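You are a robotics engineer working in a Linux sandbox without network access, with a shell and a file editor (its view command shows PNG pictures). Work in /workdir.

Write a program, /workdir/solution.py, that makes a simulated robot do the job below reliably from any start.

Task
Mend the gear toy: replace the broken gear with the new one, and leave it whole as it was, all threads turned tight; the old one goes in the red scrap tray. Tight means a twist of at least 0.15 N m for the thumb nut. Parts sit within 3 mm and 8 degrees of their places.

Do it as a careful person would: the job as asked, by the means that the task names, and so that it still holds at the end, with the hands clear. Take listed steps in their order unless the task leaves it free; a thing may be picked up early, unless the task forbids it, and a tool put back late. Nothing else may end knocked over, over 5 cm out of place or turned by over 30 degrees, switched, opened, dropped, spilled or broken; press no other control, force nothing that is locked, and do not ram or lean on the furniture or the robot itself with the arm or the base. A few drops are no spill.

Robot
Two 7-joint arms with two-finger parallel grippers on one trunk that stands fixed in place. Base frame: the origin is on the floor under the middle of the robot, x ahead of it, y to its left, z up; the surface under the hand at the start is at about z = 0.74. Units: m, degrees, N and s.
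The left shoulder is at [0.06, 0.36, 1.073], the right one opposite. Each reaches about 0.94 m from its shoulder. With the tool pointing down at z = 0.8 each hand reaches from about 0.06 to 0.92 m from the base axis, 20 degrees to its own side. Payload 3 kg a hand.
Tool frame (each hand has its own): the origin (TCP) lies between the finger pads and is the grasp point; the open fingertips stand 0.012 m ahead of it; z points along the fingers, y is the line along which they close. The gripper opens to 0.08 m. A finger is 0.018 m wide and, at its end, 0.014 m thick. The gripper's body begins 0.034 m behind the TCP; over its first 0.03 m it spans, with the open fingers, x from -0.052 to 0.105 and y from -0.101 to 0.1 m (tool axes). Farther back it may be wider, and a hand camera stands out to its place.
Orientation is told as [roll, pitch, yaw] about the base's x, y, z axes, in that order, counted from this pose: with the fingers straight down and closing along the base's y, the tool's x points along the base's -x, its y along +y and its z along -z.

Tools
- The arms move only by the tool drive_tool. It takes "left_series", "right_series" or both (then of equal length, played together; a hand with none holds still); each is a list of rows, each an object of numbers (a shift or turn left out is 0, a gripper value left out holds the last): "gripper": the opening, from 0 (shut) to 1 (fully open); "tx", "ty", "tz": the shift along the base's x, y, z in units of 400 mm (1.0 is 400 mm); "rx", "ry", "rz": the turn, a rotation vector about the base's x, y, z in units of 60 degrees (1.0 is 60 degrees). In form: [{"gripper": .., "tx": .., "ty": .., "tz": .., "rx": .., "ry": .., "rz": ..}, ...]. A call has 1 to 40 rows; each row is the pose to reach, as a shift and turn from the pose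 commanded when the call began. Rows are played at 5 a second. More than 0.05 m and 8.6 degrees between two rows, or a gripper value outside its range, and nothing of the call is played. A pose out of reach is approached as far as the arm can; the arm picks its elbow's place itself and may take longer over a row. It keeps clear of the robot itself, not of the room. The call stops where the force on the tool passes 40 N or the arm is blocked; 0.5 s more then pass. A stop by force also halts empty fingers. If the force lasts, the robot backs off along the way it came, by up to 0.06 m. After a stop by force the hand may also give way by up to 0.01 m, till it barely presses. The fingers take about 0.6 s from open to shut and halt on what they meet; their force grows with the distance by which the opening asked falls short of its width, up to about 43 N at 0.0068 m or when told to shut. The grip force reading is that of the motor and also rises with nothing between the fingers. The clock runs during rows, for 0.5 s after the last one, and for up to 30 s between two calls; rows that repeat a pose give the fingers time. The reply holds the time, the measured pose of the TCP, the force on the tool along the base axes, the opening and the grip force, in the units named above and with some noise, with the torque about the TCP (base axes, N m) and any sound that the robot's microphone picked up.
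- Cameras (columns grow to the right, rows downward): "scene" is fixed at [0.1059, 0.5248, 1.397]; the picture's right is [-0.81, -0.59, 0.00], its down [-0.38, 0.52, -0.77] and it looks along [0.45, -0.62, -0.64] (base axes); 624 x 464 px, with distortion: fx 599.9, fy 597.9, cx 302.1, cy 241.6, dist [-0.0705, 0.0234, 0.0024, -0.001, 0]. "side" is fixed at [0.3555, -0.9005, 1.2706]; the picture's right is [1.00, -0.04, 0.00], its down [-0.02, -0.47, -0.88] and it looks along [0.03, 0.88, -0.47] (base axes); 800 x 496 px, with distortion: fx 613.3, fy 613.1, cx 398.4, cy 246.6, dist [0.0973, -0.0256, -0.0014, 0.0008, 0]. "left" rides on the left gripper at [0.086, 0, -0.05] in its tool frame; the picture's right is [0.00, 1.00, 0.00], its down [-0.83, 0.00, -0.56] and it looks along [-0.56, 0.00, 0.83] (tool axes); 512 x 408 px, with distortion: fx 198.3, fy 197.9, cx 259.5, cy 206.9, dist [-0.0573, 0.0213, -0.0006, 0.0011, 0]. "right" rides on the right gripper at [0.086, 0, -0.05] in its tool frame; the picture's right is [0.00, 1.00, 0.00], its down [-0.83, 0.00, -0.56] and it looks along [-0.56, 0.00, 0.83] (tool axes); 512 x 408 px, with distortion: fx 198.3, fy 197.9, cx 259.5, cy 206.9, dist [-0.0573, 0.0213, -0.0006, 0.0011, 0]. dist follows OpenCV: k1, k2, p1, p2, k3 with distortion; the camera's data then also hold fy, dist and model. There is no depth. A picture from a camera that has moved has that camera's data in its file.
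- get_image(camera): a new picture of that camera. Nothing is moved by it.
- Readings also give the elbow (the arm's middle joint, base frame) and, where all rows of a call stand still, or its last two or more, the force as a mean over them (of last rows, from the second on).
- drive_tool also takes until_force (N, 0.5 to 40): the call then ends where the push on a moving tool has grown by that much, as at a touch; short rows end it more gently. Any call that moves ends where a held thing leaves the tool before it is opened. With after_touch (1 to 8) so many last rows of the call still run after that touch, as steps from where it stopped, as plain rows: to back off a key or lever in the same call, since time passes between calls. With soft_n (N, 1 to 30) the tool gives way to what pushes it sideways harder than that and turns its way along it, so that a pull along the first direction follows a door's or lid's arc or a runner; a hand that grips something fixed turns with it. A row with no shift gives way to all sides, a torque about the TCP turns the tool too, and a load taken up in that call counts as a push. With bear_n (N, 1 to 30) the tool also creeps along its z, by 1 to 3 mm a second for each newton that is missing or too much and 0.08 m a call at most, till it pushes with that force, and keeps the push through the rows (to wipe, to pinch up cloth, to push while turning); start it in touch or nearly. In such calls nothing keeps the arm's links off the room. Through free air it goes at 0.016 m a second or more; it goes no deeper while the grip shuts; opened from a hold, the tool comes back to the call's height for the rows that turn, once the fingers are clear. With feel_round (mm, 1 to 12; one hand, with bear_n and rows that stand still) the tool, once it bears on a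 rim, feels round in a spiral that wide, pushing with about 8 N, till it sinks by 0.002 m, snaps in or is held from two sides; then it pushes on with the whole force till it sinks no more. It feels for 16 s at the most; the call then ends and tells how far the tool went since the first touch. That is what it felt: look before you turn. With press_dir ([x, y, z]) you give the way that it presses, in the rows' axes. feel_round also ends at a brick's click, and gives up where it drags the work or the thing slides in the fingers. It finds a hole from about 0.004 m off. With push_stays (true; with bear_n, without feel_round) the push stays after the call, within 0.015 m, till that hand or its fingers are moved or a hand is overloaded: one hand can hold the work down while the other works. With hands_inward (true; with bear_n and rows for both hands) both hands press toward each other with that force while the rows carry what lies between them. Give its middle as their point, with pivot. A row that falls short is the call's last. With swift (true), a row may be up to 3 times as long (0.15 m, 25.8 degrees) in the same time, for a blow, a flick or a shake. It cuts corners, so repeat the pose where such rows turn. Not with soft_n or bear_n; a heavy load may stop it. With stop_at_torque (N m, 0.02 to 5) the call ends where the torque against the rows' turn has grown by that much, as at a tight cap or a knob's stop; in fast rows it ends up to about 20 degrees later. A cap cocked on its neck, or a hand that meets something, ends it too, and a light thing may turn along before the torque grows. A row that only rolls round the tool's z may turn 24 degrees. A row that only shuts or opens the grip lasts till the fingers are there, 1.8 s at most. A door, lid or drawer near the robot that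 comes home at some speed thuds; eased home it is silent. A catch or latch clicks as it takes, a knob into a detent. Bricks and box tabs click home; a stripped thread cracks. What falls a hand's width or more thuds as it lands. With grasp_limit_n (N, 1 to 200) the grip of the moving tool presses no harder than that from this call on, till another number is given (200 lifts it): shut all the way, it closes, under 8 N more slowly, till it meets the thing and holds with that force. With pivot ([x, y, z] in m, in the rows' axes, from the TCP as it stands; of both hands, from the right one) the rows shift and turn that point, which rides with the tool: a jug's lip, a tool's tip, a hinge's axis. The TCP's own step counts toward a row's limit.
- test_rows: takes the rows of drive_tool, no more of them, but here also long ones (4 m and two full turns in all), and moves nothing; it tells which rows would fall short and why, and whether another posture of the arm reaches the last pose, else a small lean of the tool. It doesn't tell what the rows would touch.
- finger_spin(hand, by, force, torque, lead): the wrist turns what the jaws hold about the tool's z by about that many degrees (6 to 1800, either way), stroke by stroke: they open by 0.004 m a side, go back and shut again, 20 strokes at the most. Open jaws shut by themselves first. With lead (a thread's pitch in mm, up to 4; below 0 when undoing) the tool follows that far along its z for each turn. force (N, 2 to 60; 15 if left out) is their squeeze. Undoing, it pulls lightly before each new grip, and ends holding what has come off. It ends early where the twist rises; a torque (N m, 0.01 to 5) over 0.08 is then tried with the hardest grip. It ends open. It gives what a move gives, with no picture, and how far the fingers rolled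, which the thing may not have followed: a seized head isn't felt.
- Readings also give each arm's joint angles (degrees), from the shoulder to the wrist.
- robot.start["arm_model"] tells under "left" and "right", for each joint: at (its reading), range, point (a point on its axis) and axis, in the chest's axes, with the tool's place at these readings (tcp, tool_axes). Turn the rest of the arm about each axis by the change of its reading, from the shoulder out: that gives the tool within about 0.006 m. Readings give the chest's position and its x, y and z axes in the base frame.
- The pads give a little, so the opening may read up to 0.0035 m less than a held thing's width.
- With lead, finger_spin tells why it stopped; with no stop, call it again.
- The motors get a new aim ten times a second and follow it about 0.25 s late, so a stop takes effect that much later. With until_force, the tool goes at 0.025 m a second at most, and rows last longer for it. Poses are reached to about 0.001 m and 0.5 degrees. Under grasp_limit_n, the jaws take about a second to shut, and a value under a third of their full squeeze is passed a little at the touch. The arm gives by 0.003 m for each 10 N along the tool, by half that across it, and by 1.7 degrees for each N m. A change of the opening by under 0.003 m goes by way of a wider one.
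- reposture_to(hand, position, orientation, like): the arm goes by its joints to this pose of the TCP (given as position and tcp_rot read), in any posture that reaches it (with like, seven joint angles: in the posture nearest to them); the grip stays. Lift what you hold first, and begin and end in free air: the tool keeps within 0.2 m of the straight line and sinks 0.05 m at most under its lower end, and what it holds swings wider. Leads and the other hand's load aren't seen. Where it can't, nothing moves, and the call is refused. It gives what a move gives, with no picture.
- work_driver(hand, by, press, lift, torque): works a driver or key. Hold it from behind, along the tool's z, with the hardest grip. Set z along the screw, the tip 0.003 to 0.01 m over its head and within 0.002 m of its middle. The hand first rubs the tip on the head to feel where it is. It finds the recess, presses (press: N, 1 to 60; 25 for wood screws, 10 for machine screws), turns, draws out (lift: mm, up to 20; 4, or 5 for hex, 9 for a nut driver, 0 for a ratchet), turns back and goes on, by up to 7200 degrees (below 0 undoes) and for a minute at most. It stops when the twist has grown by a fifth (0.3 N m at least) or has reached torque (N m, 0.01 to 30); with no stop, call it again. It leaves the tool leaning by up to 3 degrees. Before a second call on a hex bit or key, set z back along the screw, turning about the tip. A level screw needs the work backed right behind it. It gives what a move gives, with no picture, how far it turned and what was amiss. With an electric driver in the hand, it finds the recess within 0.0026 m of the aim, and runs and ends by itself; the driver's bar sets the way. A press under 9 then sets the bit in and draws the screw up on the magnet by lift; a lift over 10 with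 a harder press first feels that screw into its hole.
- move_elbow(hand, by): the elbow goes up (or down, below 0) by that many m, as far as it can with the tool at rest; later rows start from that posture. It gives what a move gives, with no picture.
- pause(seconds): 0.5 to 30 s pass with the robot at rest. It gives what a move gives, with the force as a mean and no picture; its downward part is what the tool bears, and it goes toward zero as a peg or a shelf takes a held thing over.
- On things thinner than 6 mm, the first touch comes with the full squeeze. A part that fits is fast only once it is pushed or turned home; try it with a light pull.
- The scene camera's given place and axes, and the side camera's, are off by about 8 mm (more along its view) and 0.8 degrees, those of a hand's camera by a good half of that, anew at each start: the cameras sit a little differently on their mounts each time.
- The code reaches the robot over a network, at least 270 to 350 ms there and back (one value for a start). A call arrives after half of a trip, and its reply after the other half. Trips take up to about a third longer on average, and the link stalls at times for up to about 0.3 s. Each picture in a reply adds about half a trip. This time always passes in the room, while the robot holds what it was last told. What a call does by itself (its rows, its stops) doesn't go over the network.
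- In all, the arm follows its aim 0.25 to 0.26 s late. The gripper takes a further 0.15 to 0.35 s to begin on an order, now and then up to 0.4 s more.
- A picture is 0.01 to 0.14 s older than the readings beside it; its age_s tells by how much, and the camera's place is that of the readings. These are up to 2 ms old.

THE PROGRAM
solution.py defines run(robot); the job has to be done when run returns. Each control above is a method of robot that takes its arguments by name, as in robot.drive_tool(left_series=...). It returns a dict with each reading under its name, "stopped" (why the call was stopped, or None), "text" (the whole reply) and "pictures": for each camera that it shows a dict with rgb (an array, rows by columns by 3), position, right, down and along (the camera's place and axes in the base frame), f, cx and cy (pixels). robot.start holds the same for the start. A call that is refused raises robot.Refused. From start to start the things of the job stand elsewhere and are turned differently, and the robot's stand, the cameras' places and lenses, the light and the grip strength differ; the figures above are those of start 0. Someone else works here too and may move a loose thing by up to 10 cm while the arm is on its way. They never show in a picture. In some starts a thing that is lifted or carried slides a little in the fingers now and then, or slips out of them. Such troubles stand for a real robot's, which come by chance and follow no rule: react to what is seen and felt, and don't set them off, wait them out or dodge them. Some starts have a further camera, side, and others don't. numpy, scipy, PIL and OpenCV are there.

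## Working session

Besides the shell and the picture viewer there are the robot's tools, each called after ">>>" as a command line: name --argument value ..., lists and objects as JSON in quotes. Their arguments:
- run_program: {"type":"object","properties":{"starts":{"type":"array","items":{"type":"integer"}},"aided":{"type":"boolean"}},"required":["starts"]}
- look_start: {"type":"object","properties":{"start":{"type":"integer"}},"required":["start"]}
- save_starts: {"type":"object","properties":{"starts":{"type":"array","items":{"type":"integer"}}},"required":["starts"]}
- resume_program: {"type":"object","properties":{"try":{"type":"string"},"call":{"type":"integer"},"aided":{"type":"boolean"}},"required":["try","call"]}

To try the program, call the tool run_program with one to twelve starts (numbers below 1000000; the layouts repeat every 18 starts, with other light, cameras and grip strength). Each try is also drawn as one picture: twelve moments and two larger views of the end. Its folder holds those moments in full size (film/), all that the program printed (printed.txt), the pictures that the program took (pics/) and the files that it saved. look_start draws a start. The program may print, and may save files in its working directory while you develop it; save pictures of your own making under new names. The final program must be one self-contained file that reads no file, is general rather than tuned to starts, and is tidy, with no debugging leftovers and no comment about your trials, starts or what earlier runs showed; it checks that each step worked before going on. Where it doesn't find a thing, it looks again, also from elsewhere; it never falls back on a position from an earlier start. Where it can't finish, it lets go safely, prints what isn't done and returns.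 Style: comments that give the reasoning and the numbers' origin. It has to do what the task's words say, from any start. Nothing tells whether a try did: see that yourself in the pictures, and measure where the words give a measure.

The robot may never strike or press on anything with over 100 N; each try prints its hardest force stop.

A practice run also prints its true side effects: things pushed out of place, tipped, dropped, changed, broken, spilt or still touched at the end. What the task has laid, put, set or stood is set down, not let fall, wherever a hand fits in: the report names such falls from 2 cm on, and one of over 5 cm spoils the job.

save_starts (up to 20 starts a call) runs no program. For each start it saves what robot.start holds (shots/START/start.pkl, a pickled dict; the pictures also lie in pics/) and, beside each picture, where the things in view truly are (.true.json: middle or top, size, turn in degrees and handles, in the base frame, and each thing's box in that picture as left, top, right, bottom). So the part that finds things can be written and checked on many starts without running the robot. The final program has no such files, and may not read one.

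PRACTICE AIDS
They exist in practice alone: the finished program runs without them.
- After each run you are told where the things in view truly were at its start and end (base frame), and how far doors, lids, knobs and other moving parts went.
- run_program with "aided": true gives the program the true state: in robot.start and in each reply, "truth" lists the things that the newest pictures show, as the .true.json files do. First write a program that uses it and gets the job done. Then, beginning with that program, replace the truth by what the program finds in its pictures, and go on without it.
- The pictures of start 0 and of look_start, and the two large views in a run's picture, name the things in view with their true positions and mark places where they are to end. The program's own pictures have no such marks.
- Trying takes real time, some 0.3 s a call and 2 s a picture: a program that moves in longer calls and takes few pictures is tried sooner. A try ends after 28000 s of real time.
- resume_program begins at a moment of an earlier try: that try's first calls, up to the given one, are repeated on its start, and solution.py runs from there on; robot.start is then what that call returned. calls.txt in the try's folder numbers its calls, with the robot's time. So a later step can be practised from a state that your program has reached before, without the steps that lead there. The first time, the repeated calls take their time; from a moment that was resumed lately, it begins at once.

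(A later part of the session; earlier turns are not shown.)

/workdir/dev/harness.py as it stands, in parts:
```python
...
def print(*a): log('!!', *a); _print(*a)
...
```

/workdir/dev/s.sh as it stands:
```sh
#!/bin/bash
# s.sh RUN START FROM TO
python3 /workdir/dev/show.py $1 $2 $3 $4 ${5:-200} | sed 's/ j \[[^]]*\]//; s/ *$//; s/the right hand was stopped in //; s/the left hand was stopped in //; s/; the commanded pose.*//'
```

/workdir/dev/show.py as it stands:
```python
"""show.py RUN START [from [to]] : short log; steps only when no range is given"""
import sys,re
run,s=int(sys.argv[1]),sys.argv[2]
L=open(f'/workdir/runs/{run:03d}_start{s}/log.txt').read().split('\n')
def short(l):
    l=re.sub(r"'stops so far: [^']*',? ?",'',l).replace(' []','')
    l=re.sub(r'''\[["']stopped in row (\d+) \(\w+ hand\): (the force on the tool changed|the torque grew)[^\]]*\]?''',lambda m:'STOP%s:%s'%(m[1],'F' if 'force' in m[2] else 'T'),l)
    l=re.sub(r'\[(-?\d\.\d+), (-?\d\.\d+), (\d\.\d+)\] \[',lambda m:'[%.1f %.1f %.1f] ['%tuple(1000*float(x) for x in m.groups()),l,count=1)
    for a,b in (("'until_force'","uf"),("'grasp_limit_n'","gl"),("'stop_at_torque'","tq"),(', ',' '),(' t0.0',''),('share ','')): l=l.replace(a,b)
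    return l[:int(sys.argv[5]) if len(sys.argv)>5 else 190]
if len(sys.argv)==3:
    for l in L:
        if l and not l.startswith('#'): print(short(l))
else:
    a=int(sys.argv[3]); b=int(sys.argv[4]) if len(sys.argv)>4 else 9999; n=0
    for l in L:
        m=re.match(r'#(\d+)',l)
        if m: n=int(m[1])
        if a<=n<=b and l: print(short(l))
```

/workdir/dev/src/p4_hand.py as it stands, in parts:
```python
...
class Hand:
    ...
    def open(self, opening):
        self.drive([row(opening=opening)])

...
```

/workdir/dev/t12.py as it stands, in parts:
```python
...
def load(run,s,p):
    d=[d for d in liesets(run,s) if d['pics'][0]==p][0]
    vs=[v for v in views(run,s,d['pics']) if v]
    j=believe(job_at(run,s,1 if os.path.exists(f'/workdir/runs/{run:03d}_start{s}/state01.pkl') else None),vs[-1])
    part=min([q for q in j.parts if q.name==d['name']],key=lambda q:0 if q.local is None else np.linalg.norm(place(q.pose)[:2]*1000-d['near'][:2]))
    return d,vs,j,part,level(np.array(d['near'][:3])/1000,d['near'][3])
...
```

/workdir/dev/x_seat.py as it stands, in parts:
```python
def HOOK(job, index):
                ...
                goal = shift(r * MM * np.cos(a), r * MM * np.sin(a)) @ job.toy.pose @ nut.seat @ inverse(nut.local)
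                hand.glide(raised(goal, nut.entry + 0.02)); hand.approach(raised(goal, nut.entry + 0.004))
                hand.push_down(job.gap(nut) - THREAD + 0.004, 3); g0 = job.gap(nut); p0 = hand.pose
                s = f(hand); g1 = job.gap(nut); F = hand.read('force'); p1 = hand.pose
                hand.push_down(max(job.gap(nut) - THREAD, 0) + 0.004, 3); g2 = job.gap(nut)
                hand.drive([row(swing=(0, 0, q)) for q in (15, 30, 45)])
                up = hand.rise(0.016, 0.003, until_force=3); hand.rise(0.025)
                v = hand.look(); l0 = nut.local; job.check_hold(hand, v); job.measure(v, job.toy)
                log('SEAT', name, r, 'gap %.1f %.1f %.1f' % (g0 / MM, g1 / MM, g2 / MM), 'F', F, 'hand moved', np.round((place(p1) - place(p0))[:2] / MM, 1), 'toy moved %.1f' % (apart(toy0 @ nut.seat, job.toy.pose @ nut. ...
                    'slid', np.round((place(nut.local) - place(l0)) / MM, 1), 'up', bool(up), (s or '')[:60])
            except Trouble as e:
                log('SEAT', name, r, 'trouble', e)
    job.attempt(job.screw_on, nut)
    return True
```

>>> run_program --starts '[38,39,40,41]' --aided true

```text
start 38: the program ran to its end; ended at 710 s after 361 calls; force stops 0; side effects: none; picture: runs/044_start38/film.png
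truly, at the start (base frame, m): gear toy base middle [0.404, -0.146, 0.777], turned -88.0 degrees; crank gear middle [0.403, -0.104, 0.788], turned -73.0 degrees; flower gear middle [0.406, -0.188, 0.788], turned -73.0 degrees; new gear middle [0.522, -0.392, 0.759], turned -175.0 degrees; gear cover middle [0.404, -0.146, 0.795], turned -88.0 degrees; thumb nut middle [0.401, -0.062, 0.801], turned -88.0 degrees; thumb nut middle [0.407, -0.23, 0.801], turned -88.0 degrees; crank middle [0.406, -0.114, 0.819], turned -73.0 degrees; flower wheel middle [0.407, -0.19, 0.816], turned -73.0 degrees; broken gear middle [0.407, -0.146, 0.778], turned -88.0 degrees; scrap top [0.489, 0.107, 0.753], turned -90.0 degrees; gear toy leaflet middle [0.735, -0.187, 0.873], turned -101.0 degrees; red scrap tray middle [0.489, 0.107, 0.761], turned -90.0 degrees; tennis ball middle [0.703, 0.315, 0.777], turned 96.0 degrees; repair board middle [0.408, -0.162, 0.744], turned -90.0 degrees; white odds dish middle [0.703, 0.315, 0.751], turned -83.0 degrees
truly, at the end (base frame, m): gear toy base middle [0.336, -0.206, 0.777], turned -24.0 degrees; crank gear middle [0.298, -0.189, 0.788], turned -10.0 degrees; flower gear middle [0.375, -0.223, 0.788], turned -10.0 degrees; new gear middle [0.523, -0.392, 0.759], turned -175.0 degrees; gear cover middle [0.336, -0.206, 0.795], turned -24.0 degrees; thumb nut middle [0.26, -0.171, 0.801], turned -24.0 degrees; thumb nut middle [0.413, -0.24, 0.801], turned -22.0 degrees; crank middle [0.341, 0.014, 0.771], turned -73.0 degrees; flower wheel middle [0.438, -0.413, 0.768], turned -88.0 degrees; broken gear middle [0.338, -0.203, 0.778], turned -24.0 degrees; scrap top [0.49, 0.107, 0.753], turned -90.0 degrees; repair board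 middle [0.408, -0.162, 0.744], turned -90.0 degrees; tennis ball middle [0.703, 0.315, 0.777], turned 96.0 degrees; white odds dish middle [0.703, 0.315, 0.751], turned -83.0 degrees; red scrap tray middle [0.49, 0.107, 0.761], turned -90.0 degrees; gear toy leaflet middle [0.735, -0.187, 0.873], turned -101.0 degrees
DONE 709.7 real 1261 cpu 51 mem 246

start 39: the program ran to its end; ended at 746 s after 371 calls; force stops 1, the hardest at 40 N; side effects: none; picture: runs/044_start39/film.png
truly, at the start (base frame, m): gear toy base middle [0.437, -0.175, 0.777], turned -100.0 degrees; crank gear middle [0.445, -0.134, 0.788], turned -85.0 degrees; flower gear middle [0.43, -0.216, 0.788], turned -85.0 degrees; new gear middle [0.468, -0.34, 0.759], turned 55.0 degrees; gear cover middle [0.437, -0.175, 0.795], turned -100.0 degrees; thumb nut middle [0.452, -0.092, 0.801], turned -100.0 degrees; thumb nut middle [0.423, -0.258, 0.801], turned -100.0 degrees; crank middle [0.446, -0.144, 0.819], turned -85.0 degrees; flower wheel middle [0.43, -0.218, 0.816], turned -85.0 degrees; broken gear middle [0.44, -0.175, 0.778], turned -100.0 degrees; scrap top [0.531, 0.035, 0.753], turned 87.0 degrees; red scrap tray middle [0.531, 0.035, 0.761], turned 87.0 degrees; repair board middle [0.469, -0.129, 0.744], turned -89.0 degrees; gear toy leaflet middle [0.835, -0.004, 0.873], turned -79.0 degrees
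truly, at the end (base frame, m): gear toy base middle [0.434, -0.198, 0.777], turned -95.0 degrees; crank gear middle [0.437, -0.155, 0.788], turned -80.0 degrees; flower gear middle [0.43, -0.24, 0.788], turned -81.0 degrees; new gear middle [0.468, -0.34, 0.759], turned 55.0 degrees; gear cover middle [0.434, -0.198, 0.795], turned -95.0 degrees; thumb nut middle [0.441, -0.114, 0.801], turned -94.0 degrees; thumb nut middle [0.426, -0.281, 0.801], turned -147.0 degrees; crank middle [0.407, -0.008, 0.771], turned -55.0 degrees; flower wheel middle [0.451, -0.44, 0.768], turned -86.0 degrees; broken gear middle [0.437, -0.198, 0.778], turned -96.0 degrees; scrap top [0.532, 0.035, 0.753], turned 87.0 degrees; repair board middle [0.469, -0.129, 0.744], turned -89.0 degrees; red scrap tray middle [0.532, 0.035, 0.761], turned 87.0 degrees; tennis ball middle [0.726, 0.384, 0.777], turned 90.0 degrees; white odds dish middle [0.726, 0.384, 0.751], turned -89.0 degrees; gear toy leaflet middle [0.835, -0.004, 0.873], turned -79.0 degrees
DONE 746.1 real 1386 cpu 41 mem 245

start 40: the program ran to its end; ended at 769 s after 387 calls; force stops 2, the hardest at 40 N; side effects: none; picture: runs/044_start40/film.png
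truly, at the start (base frame, m): gear toy base middle [0.454, -0.054, 0.777], turned -65.0 degrees; crank gear middle [0.436, -0.016, 0.788], turned -50.0 degrees; flower gear middle [0.472, -0.092, 0.788], turned -50.0 degrees; new gear middle [0.397, -0.242, 0.759], turned 35.0 degrees; gear cover middle [0.454, -0.054, 0.795], turned -65.0 degrees; thumb nut middle [0.419, 0.022, 0.801], turned -65.0 degrees; thumb nut middle [0.49, -0.13, 0.801], turned -65.0 degrees; crank middle [0.443, -0.024, 0.819], turned -50.0 degrees; flower wheel middle [0.473, -0.094, 0.816], turned -50.0 degrees; broken gear middle [0.457, -0.053, 0.778], turned -65.0 degrees; scrap top [0.49, 0.168, 0.753], turned -90.0 degrees; red scrap tray middle [0.49, 0.168, 0.761], turned -90.0 degrees; repair board middle [0.412, -0.102, 0.744], turned -90.0 degrees; gear toy leaflet middle [0.785, 0.014, 0.873], turned -83.0 degrees; sample pot plant middle [0.874, -0.44, 0.851], turned -90.0 degrees; tennis ball middle [0.637, 0.424, 0.777], turned 97.0 degrees
truly, at the end (base frame, m): gear toy base middle [0.46, -0.057, 0.777], turned -63.0 degrees; crank gear middle [0.441, -0.019, 0.788], turned -49.0 degrees; flower gear middle [0.479, -0.094, 0.788], turned -46.0 degrees; new gear middle [0.398, -0.242, 0.759], turned 35.0 degrees; gear cover middle [0.46, -0.057, 0.795], turned -63.0 degrees; thumb nut middle [0.421, 0.018, 0.801], turned -63.0 degrees; thumb nut middle [0.498, -0.131, 0.801], turned -2.0 degrees; crank middle [0.368, 0.093, 0.771], turned -64.0 degrees; flower wheel middle [0.489, -0.314, 0.768], turned -49.0 degrees; broken gear middle [0.462, -0.055, 0.778], turned -62.0 degrees; scrap top [0.49, 0.169, 0.753], turned -90.0 degrees; repair board middle [0.412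, -0.102, 0.744], turned -90.0 degrees; red scrap tray middle [0.49, 0.169, 0.761], turned -90.0 degrees; tennis ball middle [0.637, 0.424, 0.777], turned 97.0 degrees; white odds dish middle [0.637, 0.424, 0.751], turned -82.0 degrees; gear toy leaflet middle [0.785, 0.014, 0.873], turned -83.0 degrees
Trying again: the right hand was stopped in row 23 (left hand): the force on the tool passed its limit at 40 N (the readings are from after the stop); the commanded pose is now the measured one.
Trying again: the right hand was stopped in row 20 (left hand): the force on the tool passed its limit at 40 N (the readings are from after the stop) (forearm on the other arm); the commanded pose is now the measured one.
DONE 768.9 real 1357 cpu 55 mem 245

start 41: the program ran to its end; ended at 711 s after 363 calls; force stops 0; side effects: none; picture: runs/044_start41/film.png
truly, at the start (base frame, m): gear toy base middle [0.467, -0.05, 0.777], turned -99.0 degrees; crank gear middle [0.473, -0.009, 0.788], turned -84.0 degrees; flower gear middle [0.461, -0.092, 0.788], turned -84.0 degrees; new gear middle [0.561, -0.237, 0.759], turned -10.0 degrees; gear cover middle [0.467, -0.05, 0.795], turned -99.0 degrees; thumb nut middle [0.48, 0.033, 0.801], turned -99.0 degrees; thumb nut middle [0.454, -0.133, 0.801], turned -99.0 degrees; crank middle [0.474, -0.019, 0.819], turned -84.0 degrees; flower wheel middle [0.461, -0.094, 0.816], turned -84.0 degrees; broken gear middle [0.47, -0.051, 0.778], turned -99.0 degrees; scrap top [0.394, 0.148, 0.753], turned -34.0 degrees; gear toy leaflet middle [0.778, 0.085, 0.873], turned -100.0 degrees; repair board middle [0.417, -0.016, 0.744], turned -89.0 degrees; red scrap tray middle [0.394, 0.148, 0.761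], turned -34.0 degrees
truly, at the end (base frame, m): gear toy base middle [0.466, -0.05, 0.777], turned -98.0 degrees; crank gear middle [0.472, -0.008, 0.788], turned -83.0 degrees; flower gear middle [0.46, -0.092, 0.788], turned -83.0 degrees; new gear middle [0.561, -0.237, 0.759], turned -10.0 degrees; gear cover middle [0.466, -0.05, 0.795], turned -98.0 degrees; thumb nut middle [0.478, 0.033, 0.801], turned -98.0 degrees; thumb nut middle [0.454, -0.133, 0.801], turned 34.0 degrees; crank middle [0.534, 0.102, 0.771], turned -113.0 degrees; flower wheel middle [0.489, -0.314, 0.768], turned -84.0 degrees; broken gear middle [0.469, -0.051, 0.778], turned -99.0 degrees; scrap top [0.394, 0.148, 0.753], turned -34.0 degrees; repair board middle [0.418, -0.016, 0.744], turned -89.0 degrees; red scrap tray middle [0.394, 0.148, 0.761], turned -34.0 degrees; gear toy leaflet middle [0.778, 0.085, 0.873], turned -100.0 degrees
DONE 710.4 real 1314 cpu 43 mem 245
```

```bash
cd /workdir; for s in 38 39 40 41; do echo $s; grep SEAT runs/044_start$s/log.txt | cut -c6-200 | sed 's/hand moved/h/; s/toy moved/toy/; s/up False//; s/  */ /g; s/stopped in row/row/'; done
```

```text
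38
still 1.0 gap 10.8 6.0 6.0 F [-0.1, -0.7, 0.1] h [0.3 0.2] toy 3.1 slid [ 0.1 -0. 0.2] up True 
twist 1.0 gap 5.6 4.9 4.9 F [-2.3, -1.2, 6.1] h [0. 0.2] toy 0.8 slid [-0.2 -0. -0.4] up True 
soft 1.0 gap 5.4 5.2 5.2 F [0.9, -1.4, 6.7] h [0.3 0.7] toy 1.8 slid [ 0.4 -0. 0.2] 
spiral 1.0 gap 10.1 5.1 5.1 F [-3.6, 2.3, 4.8] h [-0.7 0.7] toy 2.9 slid [ 0.3 -0. 0.3] 
still 1.6 gap 10.0 4.9 4.9 F [-0.2, -0.8, 6.0] h [0.4 0.2] toy 5.3 slid [1.1 0. 0.7] up True 
twist 1.6 gap 9.3 9.2 9.3 F [0.3, -0.6, 4.4] h [0.4 0.4] toy 0.6 slid [ 0.2 0. -0.1] 
soft 1.6 gap 9.5 9.4 9.5 F [0.4, -1.4, 3.3] h [0.5 0. ] toy 1.6 slid [0. 0. 0.1] 
spiral 1.6 gap 8.5 4.4 4.4 F [-2.0, -0.2, 5.3] h [ 0.1 -0.7] toy 7.4 slid [-0.2 -0. -0.5] up True 
still 2.4 gap 10.6 10.5 10.3 F [-2.6, -0.5, 7.1] h [0.3 0.1] toy 0.1 slid [-0.1 -0. -0.2] 
twist 2.4 gap 10.1 10.1 10.1 F [-0.1, -0.3, 2.8] h [0.1 0.4] toy 0.4 slid [ 0.1 -0. -0.1] 
soft 2.4 gap 10.5 10.2 10.2 F [0.0, 0.0, 4.6] h [0.6 0.9] toy 1.8 slid [ 0.1 0.1 -0. ] 
spiral 2.4 gap 10.4 10.3 10.3 F [-0.6, 0.5, 4.1] h [ 0.5 -0.4] toy 0.9 slid [ 0. 0.1 -0. ] 
39
still 1.0 gap 11.1 11.2 11.3 F [-0.8, 0.6, 4.0] h [ 1. -0.5] toy 0.5 slid [0.1 0. 0.1] 
twist 1.0 gap 10.6 6.1 6.1 F [-1.9, -0.2, 8.2] h [0.4 0. ] toy 1.8 slid [0.1 0. 0.1] 
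soft 1.0 gap 6.3 6.2 6.2 F [0.4, 1.3, 5.4] h [-0.1 0.1] toy 1.4 slid [ 0.2 -0. 0.3] 
spiral 1.0 gap 11.2 6.0 6.0 F [-0.7, 0.8, 5.5] h [1. 0.5] toy 5.6 slid [ 0.6 -0. 0.7] up True 
still 1.6 gap 10.2 6.1 6.0 F [-0.1, -0.4, 2.8] h [ 0.6 -0.5] toy 10.0 slid [0.1 0. 0.4] up True 
twist 1.6 gap 10.4 10.0 9.8 F [1.5, 1.3, 2.0] h [0.4 0.7] toy 0.4 slid [-0.2 0. -0.8] 
soft 1.6 gap 10.9 10.8 10.8 F [1.1, 0.3, 3.8] h [-0.1 0. ] toy 0.5 slid [ 0.1 -0. -0.1] 
spiral 1.6 gap 6.2 6.2 6.2 F [-0.9, -1.0, 4.6] h [-0.1 0. ] toy 5.7 slid [-0.1 -0. 0. ] up True 
still 2.4 gap 11.6 11.5 11.6 F [-0.4, -0.4, 5.2] h [0.3 0.1] toy 0.8 slid [ 0. -0. -0.] 
twist 2.4 gap 11.5 11.4 11.5 F [-0.8, 0.2, 8.4] h [ 0.4 -0.3] toy 0.9 slid [-0. -0.1 -0. ] 
soft 2.4 gap 11.5 11.4 11.5 F [0.7, 0.2, 8.5] h [0. 0.] toy 0.2 slid [ 0. -0. -0.] 
spiral 2.4 gap 6.7 6.5 6.5 F [-1.0, -1.8, 4.7] h [ 0.3 -0.2] toy 3.2 slid [0. 0. 0.1] 
40
still 1.0 gap 6.0 6.0 6.0 F [-1.9, 0.1, 2.3] h [0. 0.] toy 0.0 slid [-0.1 0. 0.1] up True 
twist 1.0 gap 10.5 10.4 10.2 F [-0.9, -0.6, 4.6] h [0.2 0.2] toy 0.6 slid [-0. -0. -0.2] 
soft 1.0 gap 10.7 10.9 10.9 F [-1.2, -1.1, 6.2] h [-0.3 0.8] toy 0.8 slid [ 0. -0. -0.1] 
spiral 1.0 gap 5.7 5.7 5.7 F [-2.1, -2.5, 5.5] h [-0.4 1.1] toy 2.6 slid [0.9 0. 0.8] 
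still 1.6 gap 10.2 10.1 10.2 F [-0.8, 0.1, 5.4] h [0.2 0.1] toy 0.6 slid [0.1 0. 0. ] 
twist 1.6 gap 10.2 10.0 10.0 F [-1.0, -1.4, 6.2] h [0.1 0.2] toy 0.7 slid [ 0. -0. -0.1] 
soft 1.6 gap 10.1 5.2 5.2 F [-2.6, -0.1, 6.1] h [-0.5 -0.3] toy 0.3 slid [-0. -0. -0.3] 
spiral 1.6 gap 10.6 5.5 5.5 F [-2.1, -0.2, 4.7] h [-1.1 -0.3] toy 1.5 slid [ 0.4 -0. 0.2] 
still 2.4 gap 10.5 10.4 10.3 F [-0.6, -1.5, 4.6] h [0.2 0.3] toy 0.4 slid [-0. 0. -0.2] 
twist 2.4 gap 10.5 10.4 10.4 F [-1.0, 0.2, 3.8] h [-0.4 1. ] toy 0.3 slid [-0. 0. -0.1] 
soft 2.4 gap 10.6 10.5 10.6 F [-0.5, -0.5, 4.5] h [0.9 0.3] toy 0.3 slid [-0.1 -0. -0.1] 
spiral 2.4 gap 10.8 10.5 10.6 F [-1.3, -0.8, 3.7] h [1.4 0. ] toy 0.6 slid [-0.1 -0. -0.1] 
41
still 1.0 gap 11.1 10.7 9.9 F [-0.5, 2.0, 5.0] h [ 0.4 -0.6] toy 0.9 slid [-0.4 0. -0.8] 
twist 1.0 gap 11.2 8.3 6.2 F [-0.4, -3.0, -0.1] h [-0.7 -0.8] toy 1.7 slid [-0.2 -0. -0.3] up True 
soft 1.0 gap 11.9 6.8 6.8 F [-0.1, 1.4, 4.3] h [-0.2 0.3] toy 71.4 slid [-0.1 -0. -0.1] 
spiral 1.0 gap 11.9 6.7 6.7 F [0.2, 0.6, 2.4] h [-0.1 0.2] toy 0.6 slid [-0.4 -0. -0.5] up True 
still 1.6 gap 11.8 11.7 11.8 F [-0.3, -0.9, 3.2] h [ 0.1 -0.2] toy 0.8 slid [-0.1 0. -0.1] 
twist 1.6 gap 11.9 12.0 12.0 F [0.6, -0.9, 6.0] h [ 0.6 -0.8] toy 5.7 slid [-0.1 0. 0. ] 
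soft 1.6 gap 13.2 13.0 13.1 F [-1.6, -1.0, 5.1] h [ 0.7 -1.1] toy 4.2 slid [0. 0. 0.2] 
spiral 1.6 gap 14.4 9.1 9.2 F [-2.6, 0.7, 4.7] h [-0.9 0. ] toy 0.5 slid [ 0.5 -0. 1. ] up True 
still 2.4 gap 12.8 8.3 8.3 F [-1.8, 0.7, 4.4] h [-0.3 -0.7] toy 1.7 slid [-0.2 -0. -0. ] up True 
twist 2.4 gap 13.4 13.3 13.3 F [-0.4, 1.0, 5.0] h [ 0.4 -1.1] toy 0.1 slid [-0. -0. 0.1] 
soft 2.4 gap 13.3 12.8 12.7 F [0.1, 0.4, 5.6] h [ 0.8 -0.5] toy 0.5 slid [ 0. -0. 0.1] 
spiral 2.4 gap 13.0 13.0 13.1 F [-0.3, 0.2, 5.8] h [ 0.7 -0.6] toy 69.8 slid [ 0.1 -0. 0.1] 
```

```bash
cd /workdir; dev/s.sh 44 38 338 361 150; echo; grep -B3 "toy moved 71\|toy moved 69" runs/044_start41/log.txt | cut -c1-220;  grep -A8 "toy moved 71" runs/044_start41/log.txt | cut -c1-220
```

```text
#338 676s r x14 [411.6 -240.1 814.8] [0.0 0.1 -77.4] w 0.0249 F [-0.8 0.1 -0.5] Tz -0.01 {gl: 12 tq: 0.07}
#339 680s r x15 [412.0 -239.9 815.1] [0.1 0.2 -154.5] w 0.0329 F [0.7 -0.7 -0.4] Tz -0.02
#340 684s r x14 [411.7 -238.7 814.8] [0.2 -0.2 8.5] w 0.0248 F [-1.3 0.5 2.8] Tz -0.05 {gl: 12 tq: 0.07} STOP11:T
#341 685s r x1 [411.5 -239.6 815.0] [0.2 -0.1 8.5] w 0.0328 F [0.4 0.47 0.11] Tz 0.05
#342 687s r x4 [411.8 -240.1 815.0] [-0.1 0.0 1.2] w 0.0328 F [-1.3 0.8 -0.2] Tz -0.03
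#343 688s r x2 [411.9 -239.9 813.6] [-0.1 0.0 1.2] w 0.0328 F [0.5 -0.4 0.4] Tz -0.02 {uf: 6}
#344 689s r x2 [411.0 -239.3 810.5] [-0.1 0.0 1.2] w 0.0328 F [0.4 0.5 0.9] Tz -0.01 {uf: 6}
#345 691s r x2 [412.2 -240.0 810.3] [-0.1 0.0 1.2] w 0.0328 F [-0.3 -0.5 0.6] Tz 0.0 {uf: 6}
#346 692s r x2 [412.1 -240.0 810.4] [-0.1 0.0 1.2] w 0.0246 F [-0.2 0.29 0.76] Tz 0.03 {gl: 200}
#347 693s r x2 [412.2 -240.0 810.3] [0.0 0.0 1.2] w 0.0246 F [-5.6 -0.6 20.3] Tz 0.05
#348 694s r x1 [412.2 -239.9 810.3] [0.1 0.0 -2.9] w 0.0246 F [-4.8 -0.3 19.5] Tz 0.08
#349 695s r x1 [412.3 -239.9 810.3] [0.0 -0.1 -7.0] w 0.0246 F [-4.9 0.1 19.6] Tz 0.04
#350 696s r x1 [412.3 -239.8 810.3] [0.0 -0.1 -10.8] w 0.0246 F [-2.1 -1.8 17.0] Tz 0.07
#351 697s r x1 [412.3 -239.8 810.2] [0.0 -0.3 -14.8] w 0.0246 F [-5.8 -0.8 19.7] Tz 0.0
#352 698s r x1 [412.5 -239.8 810.2] [0.1 0.0 -18.9] w 0.0246 F [-4.5 0.3 19.5] Tz 0.15
#353 700s r x1 [412.5 -239.8 810.2] [0.1 0.0 -22.6] w 0.0247 F [-4.7 -0.7 18.4] Tz 0.16
#354 700s r x1 [412.5 -239.8 810.2] [0.1 -0.1 -26.6] w 0.0247 F [-1.8 -2.0 18.9] Tz 0.13
#355 702s r x1 [412.6 -239.8 810.2] [0.1 -0.3 -30.6] w 0.0247 F [-2.2 -1.9 19.7] Tz 0.25
#356 703s r x1 [412.6 -239.8 810.2] [0.1 -0.2 -34.5] w 0.0247 F [-4.2 -0.1 20.6] Tz 0.2
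#357 704s r x1 [412.6 -239.7 810.2] [0.2 -0.3 -38.3] w 0.0245 F [-0.8 -1.5 18.7] Tz 0.24
#358 705s r x1 [412.7 -239.8 810.1] [0.1 -0.2 -42.3] w 0.0245 F [-0.1 0.5 17.4] Tz 0.36
#359 707s r x1 [412.7 -240.0 810.1] [0.1 -0.2 -42.5] w 0.0335 F [-0.24 0.04 0.35] Tz 0.01
#360 708s r x2 [411.9 -239.6 810.2] [0.0 0.2 -43.0] w 0.0335 F [1.3 0.1 1.1] Tz 0.01
#361 710s r x4 [411.1 -239.5 856.0] [0.0 0.2 -43.0] w 0.0335 F [-0.4 0.3 -0.1] Tz 0.01
!! DONE 709.7 real 1261 cpu 51 mem 246

#186 pic28 left
   hold thumb nut share 0.78 in tool [-0.7 -0.  14. ] was [-0.7  0.  14.1] turned [ 0.   0.2 -0. ] (455.0 -131.9 842.1 y157.2 t0.2) TRUE [0.455, -0.133] y-113.0 t0 z[0.841, 0.855]
   measure toy True 0.31 0.31 0.31 0.46 (397.9 -39.5 749.0 y-98.4 t0.0) change (0.4 -70.9 0.0 y-0.4 t0.0) TRUE [0.467, -0.049] y-98.0 t0 z[0.749, 0.805]
SEAT soft 1.0 gap 11.9 6.8 6.8 F [-0.1, 1.4, 4.3] hand moved [-0.2  0.3] toy moved 71.4 slid [-0.1 -0.  -0.1] up False 
--
#313 pic47 left
   hold thumb nut share 0.62 in tool [ 1.3  0.  18.5] was [ 1.2  0.  18.3] turned [ 0.   0.3 -0. ] (456.7 -133.3 847.2 y157.1 t0.4) TRUE [0.458, -0.135] y113.0 t1 z[0.845, 0.86]
   measure toy True 0.38 0.39 0.01 0.46 (396.4 -39.3 749.0 y-97.9 t0.0) change (0.1 -70.0 0.0 y0.1 t0.0) TRUE [0.466, -0.049] y-98.0 t0 z[0.749, 0.805]
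SEAT spiral 2.4 gap 13.0 13.0 13.1 F [-0.3, 0.2, 5.8] hand moved [ 0.7 -0.6] toy moved 69.8 slid [ 0.1 -0.   0.1] up False 
SEAT soft 1.0 gap 11.9 6.8 6.8 F [-0.1, 1.4, 4.3] hand moved [-0.2  0.3] toy moved 71.4 slid [-0.1 -0.  -0.1] up False 
#187 398s l x14 [0.3855, -0.1223, 0.8442] [-0.2, 3.8, -98.1] w 0.0257 F [0.7, 0.4, -0.3] Tz 0.0 j [57, 26, 0, 118, -39, 132]  
#188 pic29 left
   hold thumb nut share 0.78 in tool [-0.7 -0.  14.1] was [-0.7 -0.  14. ] turned [ 0.   0.3 -0. ] (385.5 -122.1 830.1 y111.8 t0.1) TRUE [0.385, -0.123] y-158.0 t0 z[0.829, 0.843]
   measure toy True 0.44 0.72 0.00 0.70 (467.4 -48.8 749.0 y-98.2 t0.0) change (-0.9 70.1 0.0 y0.2 t0.0) TRUE [0.467, -0.049] y-98.0 t0 z[0.749, 0.805]
#189 402s l x8 [0.4552, -0.1328, 0.8428] [-0.2, 4.1, -98.3] w 0.0257 F [-1.2, 0.2, -0.3] Tz 0.02 j [54, 33, -2, 106, -45, 129]  
#190 pic30 left
   hold thumb nut share 0.78 in tool [-0.7 -0.  14.1] was [-0.7 -0.  14.1] turned [-0.   0.2 -0. ] (455.2 -132.5 828.7 y111.6 t0.6) TRUE [0.455, -0.133] y-158.0 t0 z[0.828, 0.842]
   measure toy True 0.89 (467.2 -48.8 749.0 y-98.5 t0.0) change (0.0 -0.2 0.0 y-0.3 t0.0) TRUE [0.467, -0.049] y-98.0 t0 z[0.749, 0.805]
```

```bash
cd /workdir; python3 dev/show.py 44 40 0 9999 150 | awk '{L[NR]=$0} /^!!/{c++; if(c==1)p=NR} END{for(i=p-8;i<=p+14;i++)print L[i]}'
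```

```text
#31 89s l x9 [437.2 -12.9 879.0] [0.1 -31.9 -65.0] w 0.0 F [0.2 -0.1 -0.1] Tz 0.0 j [19 17 33 135 -111 135]  
#32 91s l x7 [434.9 -11.8 850.4] [0.0 -31.8 -65.0] w 0.0 F [0.6 -0.4 -0.7] Tz 0.02 j [25 21 26 130 -130 134] {uf: 6} 
#33 92s l x3 [435.5 -14.1 846.0] [0.0 -32.2 -64.6] w 0.0 F [-0.1 -0.7 0.2] Tz 0.0 j [27 22 24 129 -133 134] {uf: 6} 
#34 94s l x2 [437.0 -15.2 841.5] [-0.1 -32.2 -64.6] w 0.0 F [-0.1 -0.5 0.0] Tz 0.0 j [28 23 23 128 -134 134] {uf: 6} 
#35 95s l x2 [437.0 -16.5 843.7] [0.0 -31.7 -65.2] w 0.0 F [-0.6 0.4 -0.3] Tz 0.01 j [26 23 25 128 -131 134] {uf: 6} 
#36 97s l x6 [436.9 -16.5 838.2] [0.0 -31.7 -65.2] w 0.0 F [-0.5 0.0 1.1] Tz 0.03 j [28 24 24 128 -133 133] {uf: 3} STOP5:F
#37 99s l x5 [437.0 -16.6 838.1] [0.1 -32.0 -65.2] w 0.0 F [-2.1 1.14 18.05] Tz 0.0 j [28 24 22 128 -135 133] {'bear_n': 20 'push_stays': True} 
#38 106s r x23 [473.4 -91.4 888.3] [0.2 -17.8 115.0] w 0.0371 F [0.6 0.1 0.3] Tz 0.0 j [-25 15 54 140 -97 137]  ['stopped in row 23 (left hand): the f
!! Trying again: the right hand was stopped in row 23 (left hand): the force on the tool passed its limit at 40 N (the readings are from after the sto
#39 108s l x4 [437.5 -15.9 855.0] [0.3 -31.9 -65.2] w 0.0 F [-0.1 0.3 -0.3] Tz 0.02 j [14 25 38 127 -140 133]  ['the left forearm leant on something u
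#40 111s r x13 [465.0 -470.4 927.9] [0.2 0.0 67.0] w 0.0371 F [0.9 0.5 0.0] Tz 0.0 j [-53 -10 39 151 -90 139]  
#41 115s l x8 [436.9 -15.6 889.2] [0.2 0.0 -65.1] w 0.08 F [-0.3 0.0 0.4] Tz 0.02 j [62 14 -17 131 -25 136]  
#42 pic12 left
   measure toy True 0.68 (454.5 -53.8 749.0 y-64.9) change (0.0 0.2 0.0 y0.0) TRUE [0.454 -0.054] y-65.0 t0 z[0.749 0.805]
#43 119s l x10 [436.0 -16.1 878.2] [-0.1 -31.8 -64.6] w 0.0 F [-0.2 -0.9 0.4] Tz -0.01 j [29 16 23 134 -110 136]  
#44 121s l x7 [435.0 -13.5 849.7] [0.0 -32.3 -65.0] w 0.0 F [1.2 -0.6 -1.0] Tz 0.01 j [32 20 19 131 -128 134] {uf: 6} 
#45 122s l x2 [436.1 -13.1 845.2] [0.0 -31.7 -64.9] w 0.0 F [1.2 -0.1 0.2] Tz -0.01 j [32 21 19 130 -128 134] {uf: 6} 
#46 124s l x2 [436.0 -15.3 843.1] [0.0 -32.3 -65.0] w 0.0 F [0.2 0.1 0.2] Tz -0.02 j [33 22 18 130 -130 134] {uf: 6} 
#47 125s l x2 [437.4 -15.9 842.8] [-0.1 -31.8 -64.5] w 0.0 F [-0.4 -0.4 0.2] Tz 0.03 j [33 22 18 129 -128 134] {uf: 6} 
#48 126s l x6 [437.9 -16.0 838.1] [-0.1 -31.9 -64.5] w 0.0 F [-0.4 -0.1 0.5] Tz 0.03 j [34 22 17 129 -130 133] {uf: 3} STOP4:F
#49 128s l x5 [437.8 -16.2 838.0] [0.3 -32.2 -64.7] w 0.0 F [0.23 1.27 17.45] Tz -0.01 j [35 22 16 128 -132 133] {'bear_n': 20 'push_stays': True} 
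#50 133s r x20 [470.9 -95.1 896.9] [-0.1 -18.1 114.9] w 0.0371 F [-0.2 -0.5 1.1] Tz 0.01 j [-24 11 52 140 -101 137]  ['the left forearm leant on somet
!! Trying again: the right hand was stopped in row 20 (left hand): the force on the tool passed its limit at 40 N (the readings are from after the sto
```

```bash
cd /workdir; grep "^#3[789] \|^#5[01] " runs/044_start40/log.txt | cut -c1-700 | sed 's/the commanded pose is now the measured one//'; python3 dev/show.py 44 40 52 70 120 | grep -v pic; ls runs/044_start40/film; python3 dev/show.py 42 40 27 45 120 | grep -v pic | tail -12
```

```text
#37 99s l x5 [0.437, -0.0166, 0.8381] [0.1, -32.0, -65.2] w 0.0 F [-2.1, 1.14, 18.05] Tz 0.0 j [28, 24, 22, 128, -135, 133] {'bear_n': 20, 'push_stays': True} 
#38 106s r x23 [0.4734, -0.0914, 0.8883] [0.2, -17.8, 115.0] w 0.0371 F [0.6, 0.1, 0.3] Tz 0.0 j [-25, 15, 54, 140, -97, 137]  ['stopped in row 23 (left hand): the force on the tool passed its limit at 40 N (the readings are from after the stop); ']
#39 108s l x4 [0.4375, -0.0159, 0.855] [0.3, -31.9, -65.2] w 0.0 F [-0.1, 0.3, -0.3] Tz 0.02 j [14, 25, 38, 127, -140, 133]  ['the left forearm leant on something, up to 16 N', 'stopped in row 3 (left hand): the arm was blocked (arm near the other arm); ']
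#50 133s r x20 [0.4709, -0.0951, 0.8969] [-0.1, -18.1, 114.9] w 0.0371 F [-0.2, -0.5, 1.1] Tz 0.01 j [-24, 11, 52, 140, -101, 137]  ['the left forearm leant on something, up to 23 N', 'stopped in row 20 (left hand): the force on the tool passed its limit at 40 N (the readings are from after the stop) (forearm on the other arm); ']
#51 135s l x4 [0.4382, -0.0159, 0.8804] [0.1, -32.2, -64.6] w 0.0 F [0.0, -0.1, -0.5] Tz 0.0 j [1, 26, 51, 125, -146, 133]  ['the left forearm leant on something, up to 14 N']
#52 139s r x12 [466.2 -469.1 927.1] [0.1 -0.1 67.2] w 0.0371 F [-0.2 0.5 0.1] Tz 0.01 j [-49 -9 35 152 -89 140]  
#53 142s l x9 [436.9 -15.2 888.1] [-0.1 -0.1 -64.7] w 0.0798 F [1.0 -0.6 0.2] Tz 0.02 j [48 14 -4 131 -21 136]  
   measure toy True 0.70 (454.3 -54.3 749.0 y-64.9) change (0.3 -0.3 0.0 y-0.0) TRUE [0.454 -0.054] y-65.0 t0 z[0.749 0.
#55 146s l x9 [435.9 -16.6 877.4] [0.2 -31.8 -65.0] w 0.0 F [-0.5 -0.3 0.4] Tz -0.01 j [-7 29 62 136 -105 133]  
#56 149s l x7 [434.7 -12.7 850.4] [0.2 -32.2 -65.0] w 0.0 F [0.3 -0.5 -0.2] Tz -0.04 j [-12 39 65 139 -95 130] {uf: 6} 
#57 150s l x3 [435.6 -15.0 845.6] [-0.3 -31.8 -64.8] w 0.0 F [-0.1 0.6 0.2] Tz 0.02 j [-10 39 63 138 -96 129] {uf: 6} 
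#58 151s l x2 [436.3 -15.9 842.2] [0.1 -32.2 -64.9] w 0.0 F [0.3 0.9 -0.1] Tz -0.02 j [-11 41 64 138 -95 129] {uf: 6} 
#59 152s l x2 [436.5 -15.9 844.0] [0.2 -32.2 -65.0] w 0.0 F [-0.1 0.1 -0.4] Tz 0.0 j [-11 41 64 138 -95 129] {uf: 6} 
#60 154s l x6 [437.5 -15.9 838.4] [0.2 -32.2 -65.0] w 0.0 F [0.2 0.1 1.1] Tz -0.01 j [-10 42 64 138 -95 128] {uf: 3} STO
#61 156s l x5 [437.7 -16.2 838.3] [0.1 -32.0 -65.0] w 0.0 F [-0.84 1.93 18.18] Tz 0.0 j [-10 42 63 138 -95 128] {'bear_n
#62 161s r x19 [471.1 -93.3 885.1] [0.2 -18.1 114.9] w 0.0371 F [-0.3 -0.1 -0.9] Tz 0.0 j [-19 13 48 140 -101 137]  
   measure toy True 0.83 (454.8 -54.4 749.0 y-65.1) change (0.3 0.4 0.0 y-0.2) TRUE [0.454 -0.054] y-65.0 t0 z[0.749 0.8
#64 164s r x9 [475.2 -92.7 845.5] [-0.4 -18.0 115.1] w 0.0371 F [1.0 -0.5 -0.3] Tz -0.03 j [-24 24 50 140 -91 134] {uf: 
#65 166s r x2 [472.1 -93.8 842.3] [0.1 -18.0 114.9] w 0.0371 F [0.1 0.3 -0.6] Tz -0.02 j [-24 24 51 140 -90 134] {uf: 6}
#66 167s r x2 [472.6 -92.3 838.7] [0.2 -18.0 115.0] w 0.0371 F [0.2 0.3 0.3] Tz -0.02 j [-24 25 50 140 -89 134] {uf: 6} 
#67 168s r x2 [472.5 -92.4 838.9] [0.1 -18.0 115.0] w 0.0196 F [-0.01 0.12 -0.14] Tz 0.01 j [-24 25 50 140 -89 134] {gl:
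#68 171s r x9 [472.9 -93.5 873.6] [0.1 -18.0 115.0] w 0.0196 F [1.2 -0.3 -0.5] Tz 0.02 j [-30 20 57 140 -92 136]  ['hear
#69 172s r x2 [486.2 -121.8 873.6] [0.1 -18.0 114.9] w 0.0196 F [0.8 -0.4 0.2] Tz -0.01 j [-34 20 57 140 -96 135]  
#70 174s l x3 [428.3 2.2 896.5] [-0.2 -31.8 -64.7] w 0.0 F [-0.5 -0.1 -0.7] Tz 0.0 j [-12 20 64 143 -92 136]  
00_0s.png
01_30s.png
02_81s.png
03_115s.png
04_143s.png
05_182s.png
06_263s.png
07_328s.png
08_408s.png
09_503s.png
10_692s.png
11_769s.png
#34 93s l x2 [436.4 -15.9 842.3] [0.2 -32.4 -64.9] w 0.0 F [-1.1 0.5 0.5] Tz 0.02 j [28 23 23 128 -136 133] {uf: 6} 
#35 94s l x2 [436.6 -15.5 843.5] [0.3 -31.9 -65.0] w 0.0 F [0.5 0.0 -0.1] Tz 0.0 j [27 23 24 128 -134 133] {uf: 6} 
#36 96s l x6 [436.2 -15.8 838.2] [0.3 -31.9 -65.0] w 0.0 F [-0.6 -0.7 -0.6] Tz -0.02 j [28 23 23 128 -136 133] {uf: 3} S
#37 98s l x5 [436.3 -16.6 838.1] [0.6 -32.2 -65.2] w 0.0 F [-1.5 1.92 18.6] Tz 0.0 j [30 23 21 128 -137 133] {'bear_n': 
#38 105s r x23 [472.1 -90.1 883.8] [0.2 -18.2 115.1] w 0.0371 F [-0.1 -0.2 0.8] Tz 0.03 j [-21 14 50 140 -99 136]  
   measure toy True 0.81 (455.0 -54.3 749.0 y-65.0) change (0.9 0.5 0.0 y-0.2) TRUE [0.454 -0.054] y-65.0 t0 z[0.749 0.8
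#40 108s r x9 [472.9 -96.2 847.7] [-0.1 -17.9 115.1] w 0.0371 F [0.1 0.9 0.2] Tz -0.01 j [-19 21 46 140 -96 135] {uf: 6}
#41 110s r x3 [473.3 -92.0 840.7] [-0.1 -17.9 115.1] w 0.0371 F [0.3 -0.2 0.3] Tz 0.01 j [-17 22 45 140 -95 134] {uf: 6}
#42 111s r x2 [473.2 -92.6 838.7] [-0.1 -17.9 115.1] w 0.0371 F [-0.5 -0.7 0.0] Tz -0.02 j [-17 22 45 140 -95 135] {uf: 
#43 112s r x2 [471.9 -92.8 838.9] [0.4 -17.9 114.4] w 0.0371 F [-0.5 -0.6 -0.6] Tz 0.0 j [-17 22 45 140 -95 135] {uf: 6}
#44 114s r x2 [472.1 -92.9 839.2] [0.3 -18.2 114.5] w 0.0197 F [-0.03 0.15 0.09] Tz 0.01 j [-18 22 45 140 -95 134] {gl: 
#45 116s r x9 [472.8 -93.8 875.5] [0.3 -18.2 114.5] w 0.0197 F [0.3 -0.2 0.1] Tz 0.02 j [-22 16 51 140 -98 136]  ['heard
```

```bash
cd /workdir; grep -c "leant\|other arm" runs/0{3[5-9],4*}_start*/log.txt | grep -v ":0" ; grep -h -o "'the [a-z]* [a-z]* leant[^']*'\|([a-z ]*other arm)" runs/0{3[5-9],4*}_start*/log.txt | sed 's/up to.*//' | sort | uniq -c; python3 - <<'EOF'
import pickle,numpy as np
s=pickle.load(open('/workdir/runs/044_start40/start.pkl','rb'))
m=s['arm_model']; print(m.keys()); 
for k,v in m['left'].items(): print(k,v)
EOF
```

```text
runs/040_start3/log.txt:7
runs/040_start6/log.txt:18
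runs/041_start34/log.txt:3
runs/044_start40/log.txt:4
      3 'the left forearm leant on something, 
      1 (arm near the other arm)
      2 (forearm on the other arm)
dict_keys(['left', 'right'])
at [20.48, -1.58, 4.54, 117.49, 0.14, 64.1, 24.98]
range [[-164.0, 164.0], [-99.0, 99.0], [-164.0, 164.0], [6.0, 174.0], [-164.0, 164.0], [-33.0, 179.0], [-209.0, 119.0]]
point [[0.06, 0.36, 0.0], [0.06, 0.36, 0.0], [0.0518, 0.3631, 0.3159], [0.1265, 0.3282, 0.3182], [0.4723, 0.167, 0.2246], [0.4723, 0.167, 0.2246], [0.5521, 0.1299, 0.1176]]
axis [[0.0, 0.0, -1.0], [0.3499, 0.9368, 0.0], [0.0259, -0.0097, -0.9996], [0.4229, 0.9062, 0.0022], [-0.8155, 0.3795, 0.4369], [0.422, 0.9066, 0.0], [0.0001, -0.0001, 1.0]]
slides [False, False, False, False, False, False, False]
tcp [0.5521, 0.1299, 0.0176]
tool_axes [[-1.0, -0.0003, 0.0001], [-0.0003, 1.0, 0.0001], [-0.0001, 0.0001, -1.0]]
```

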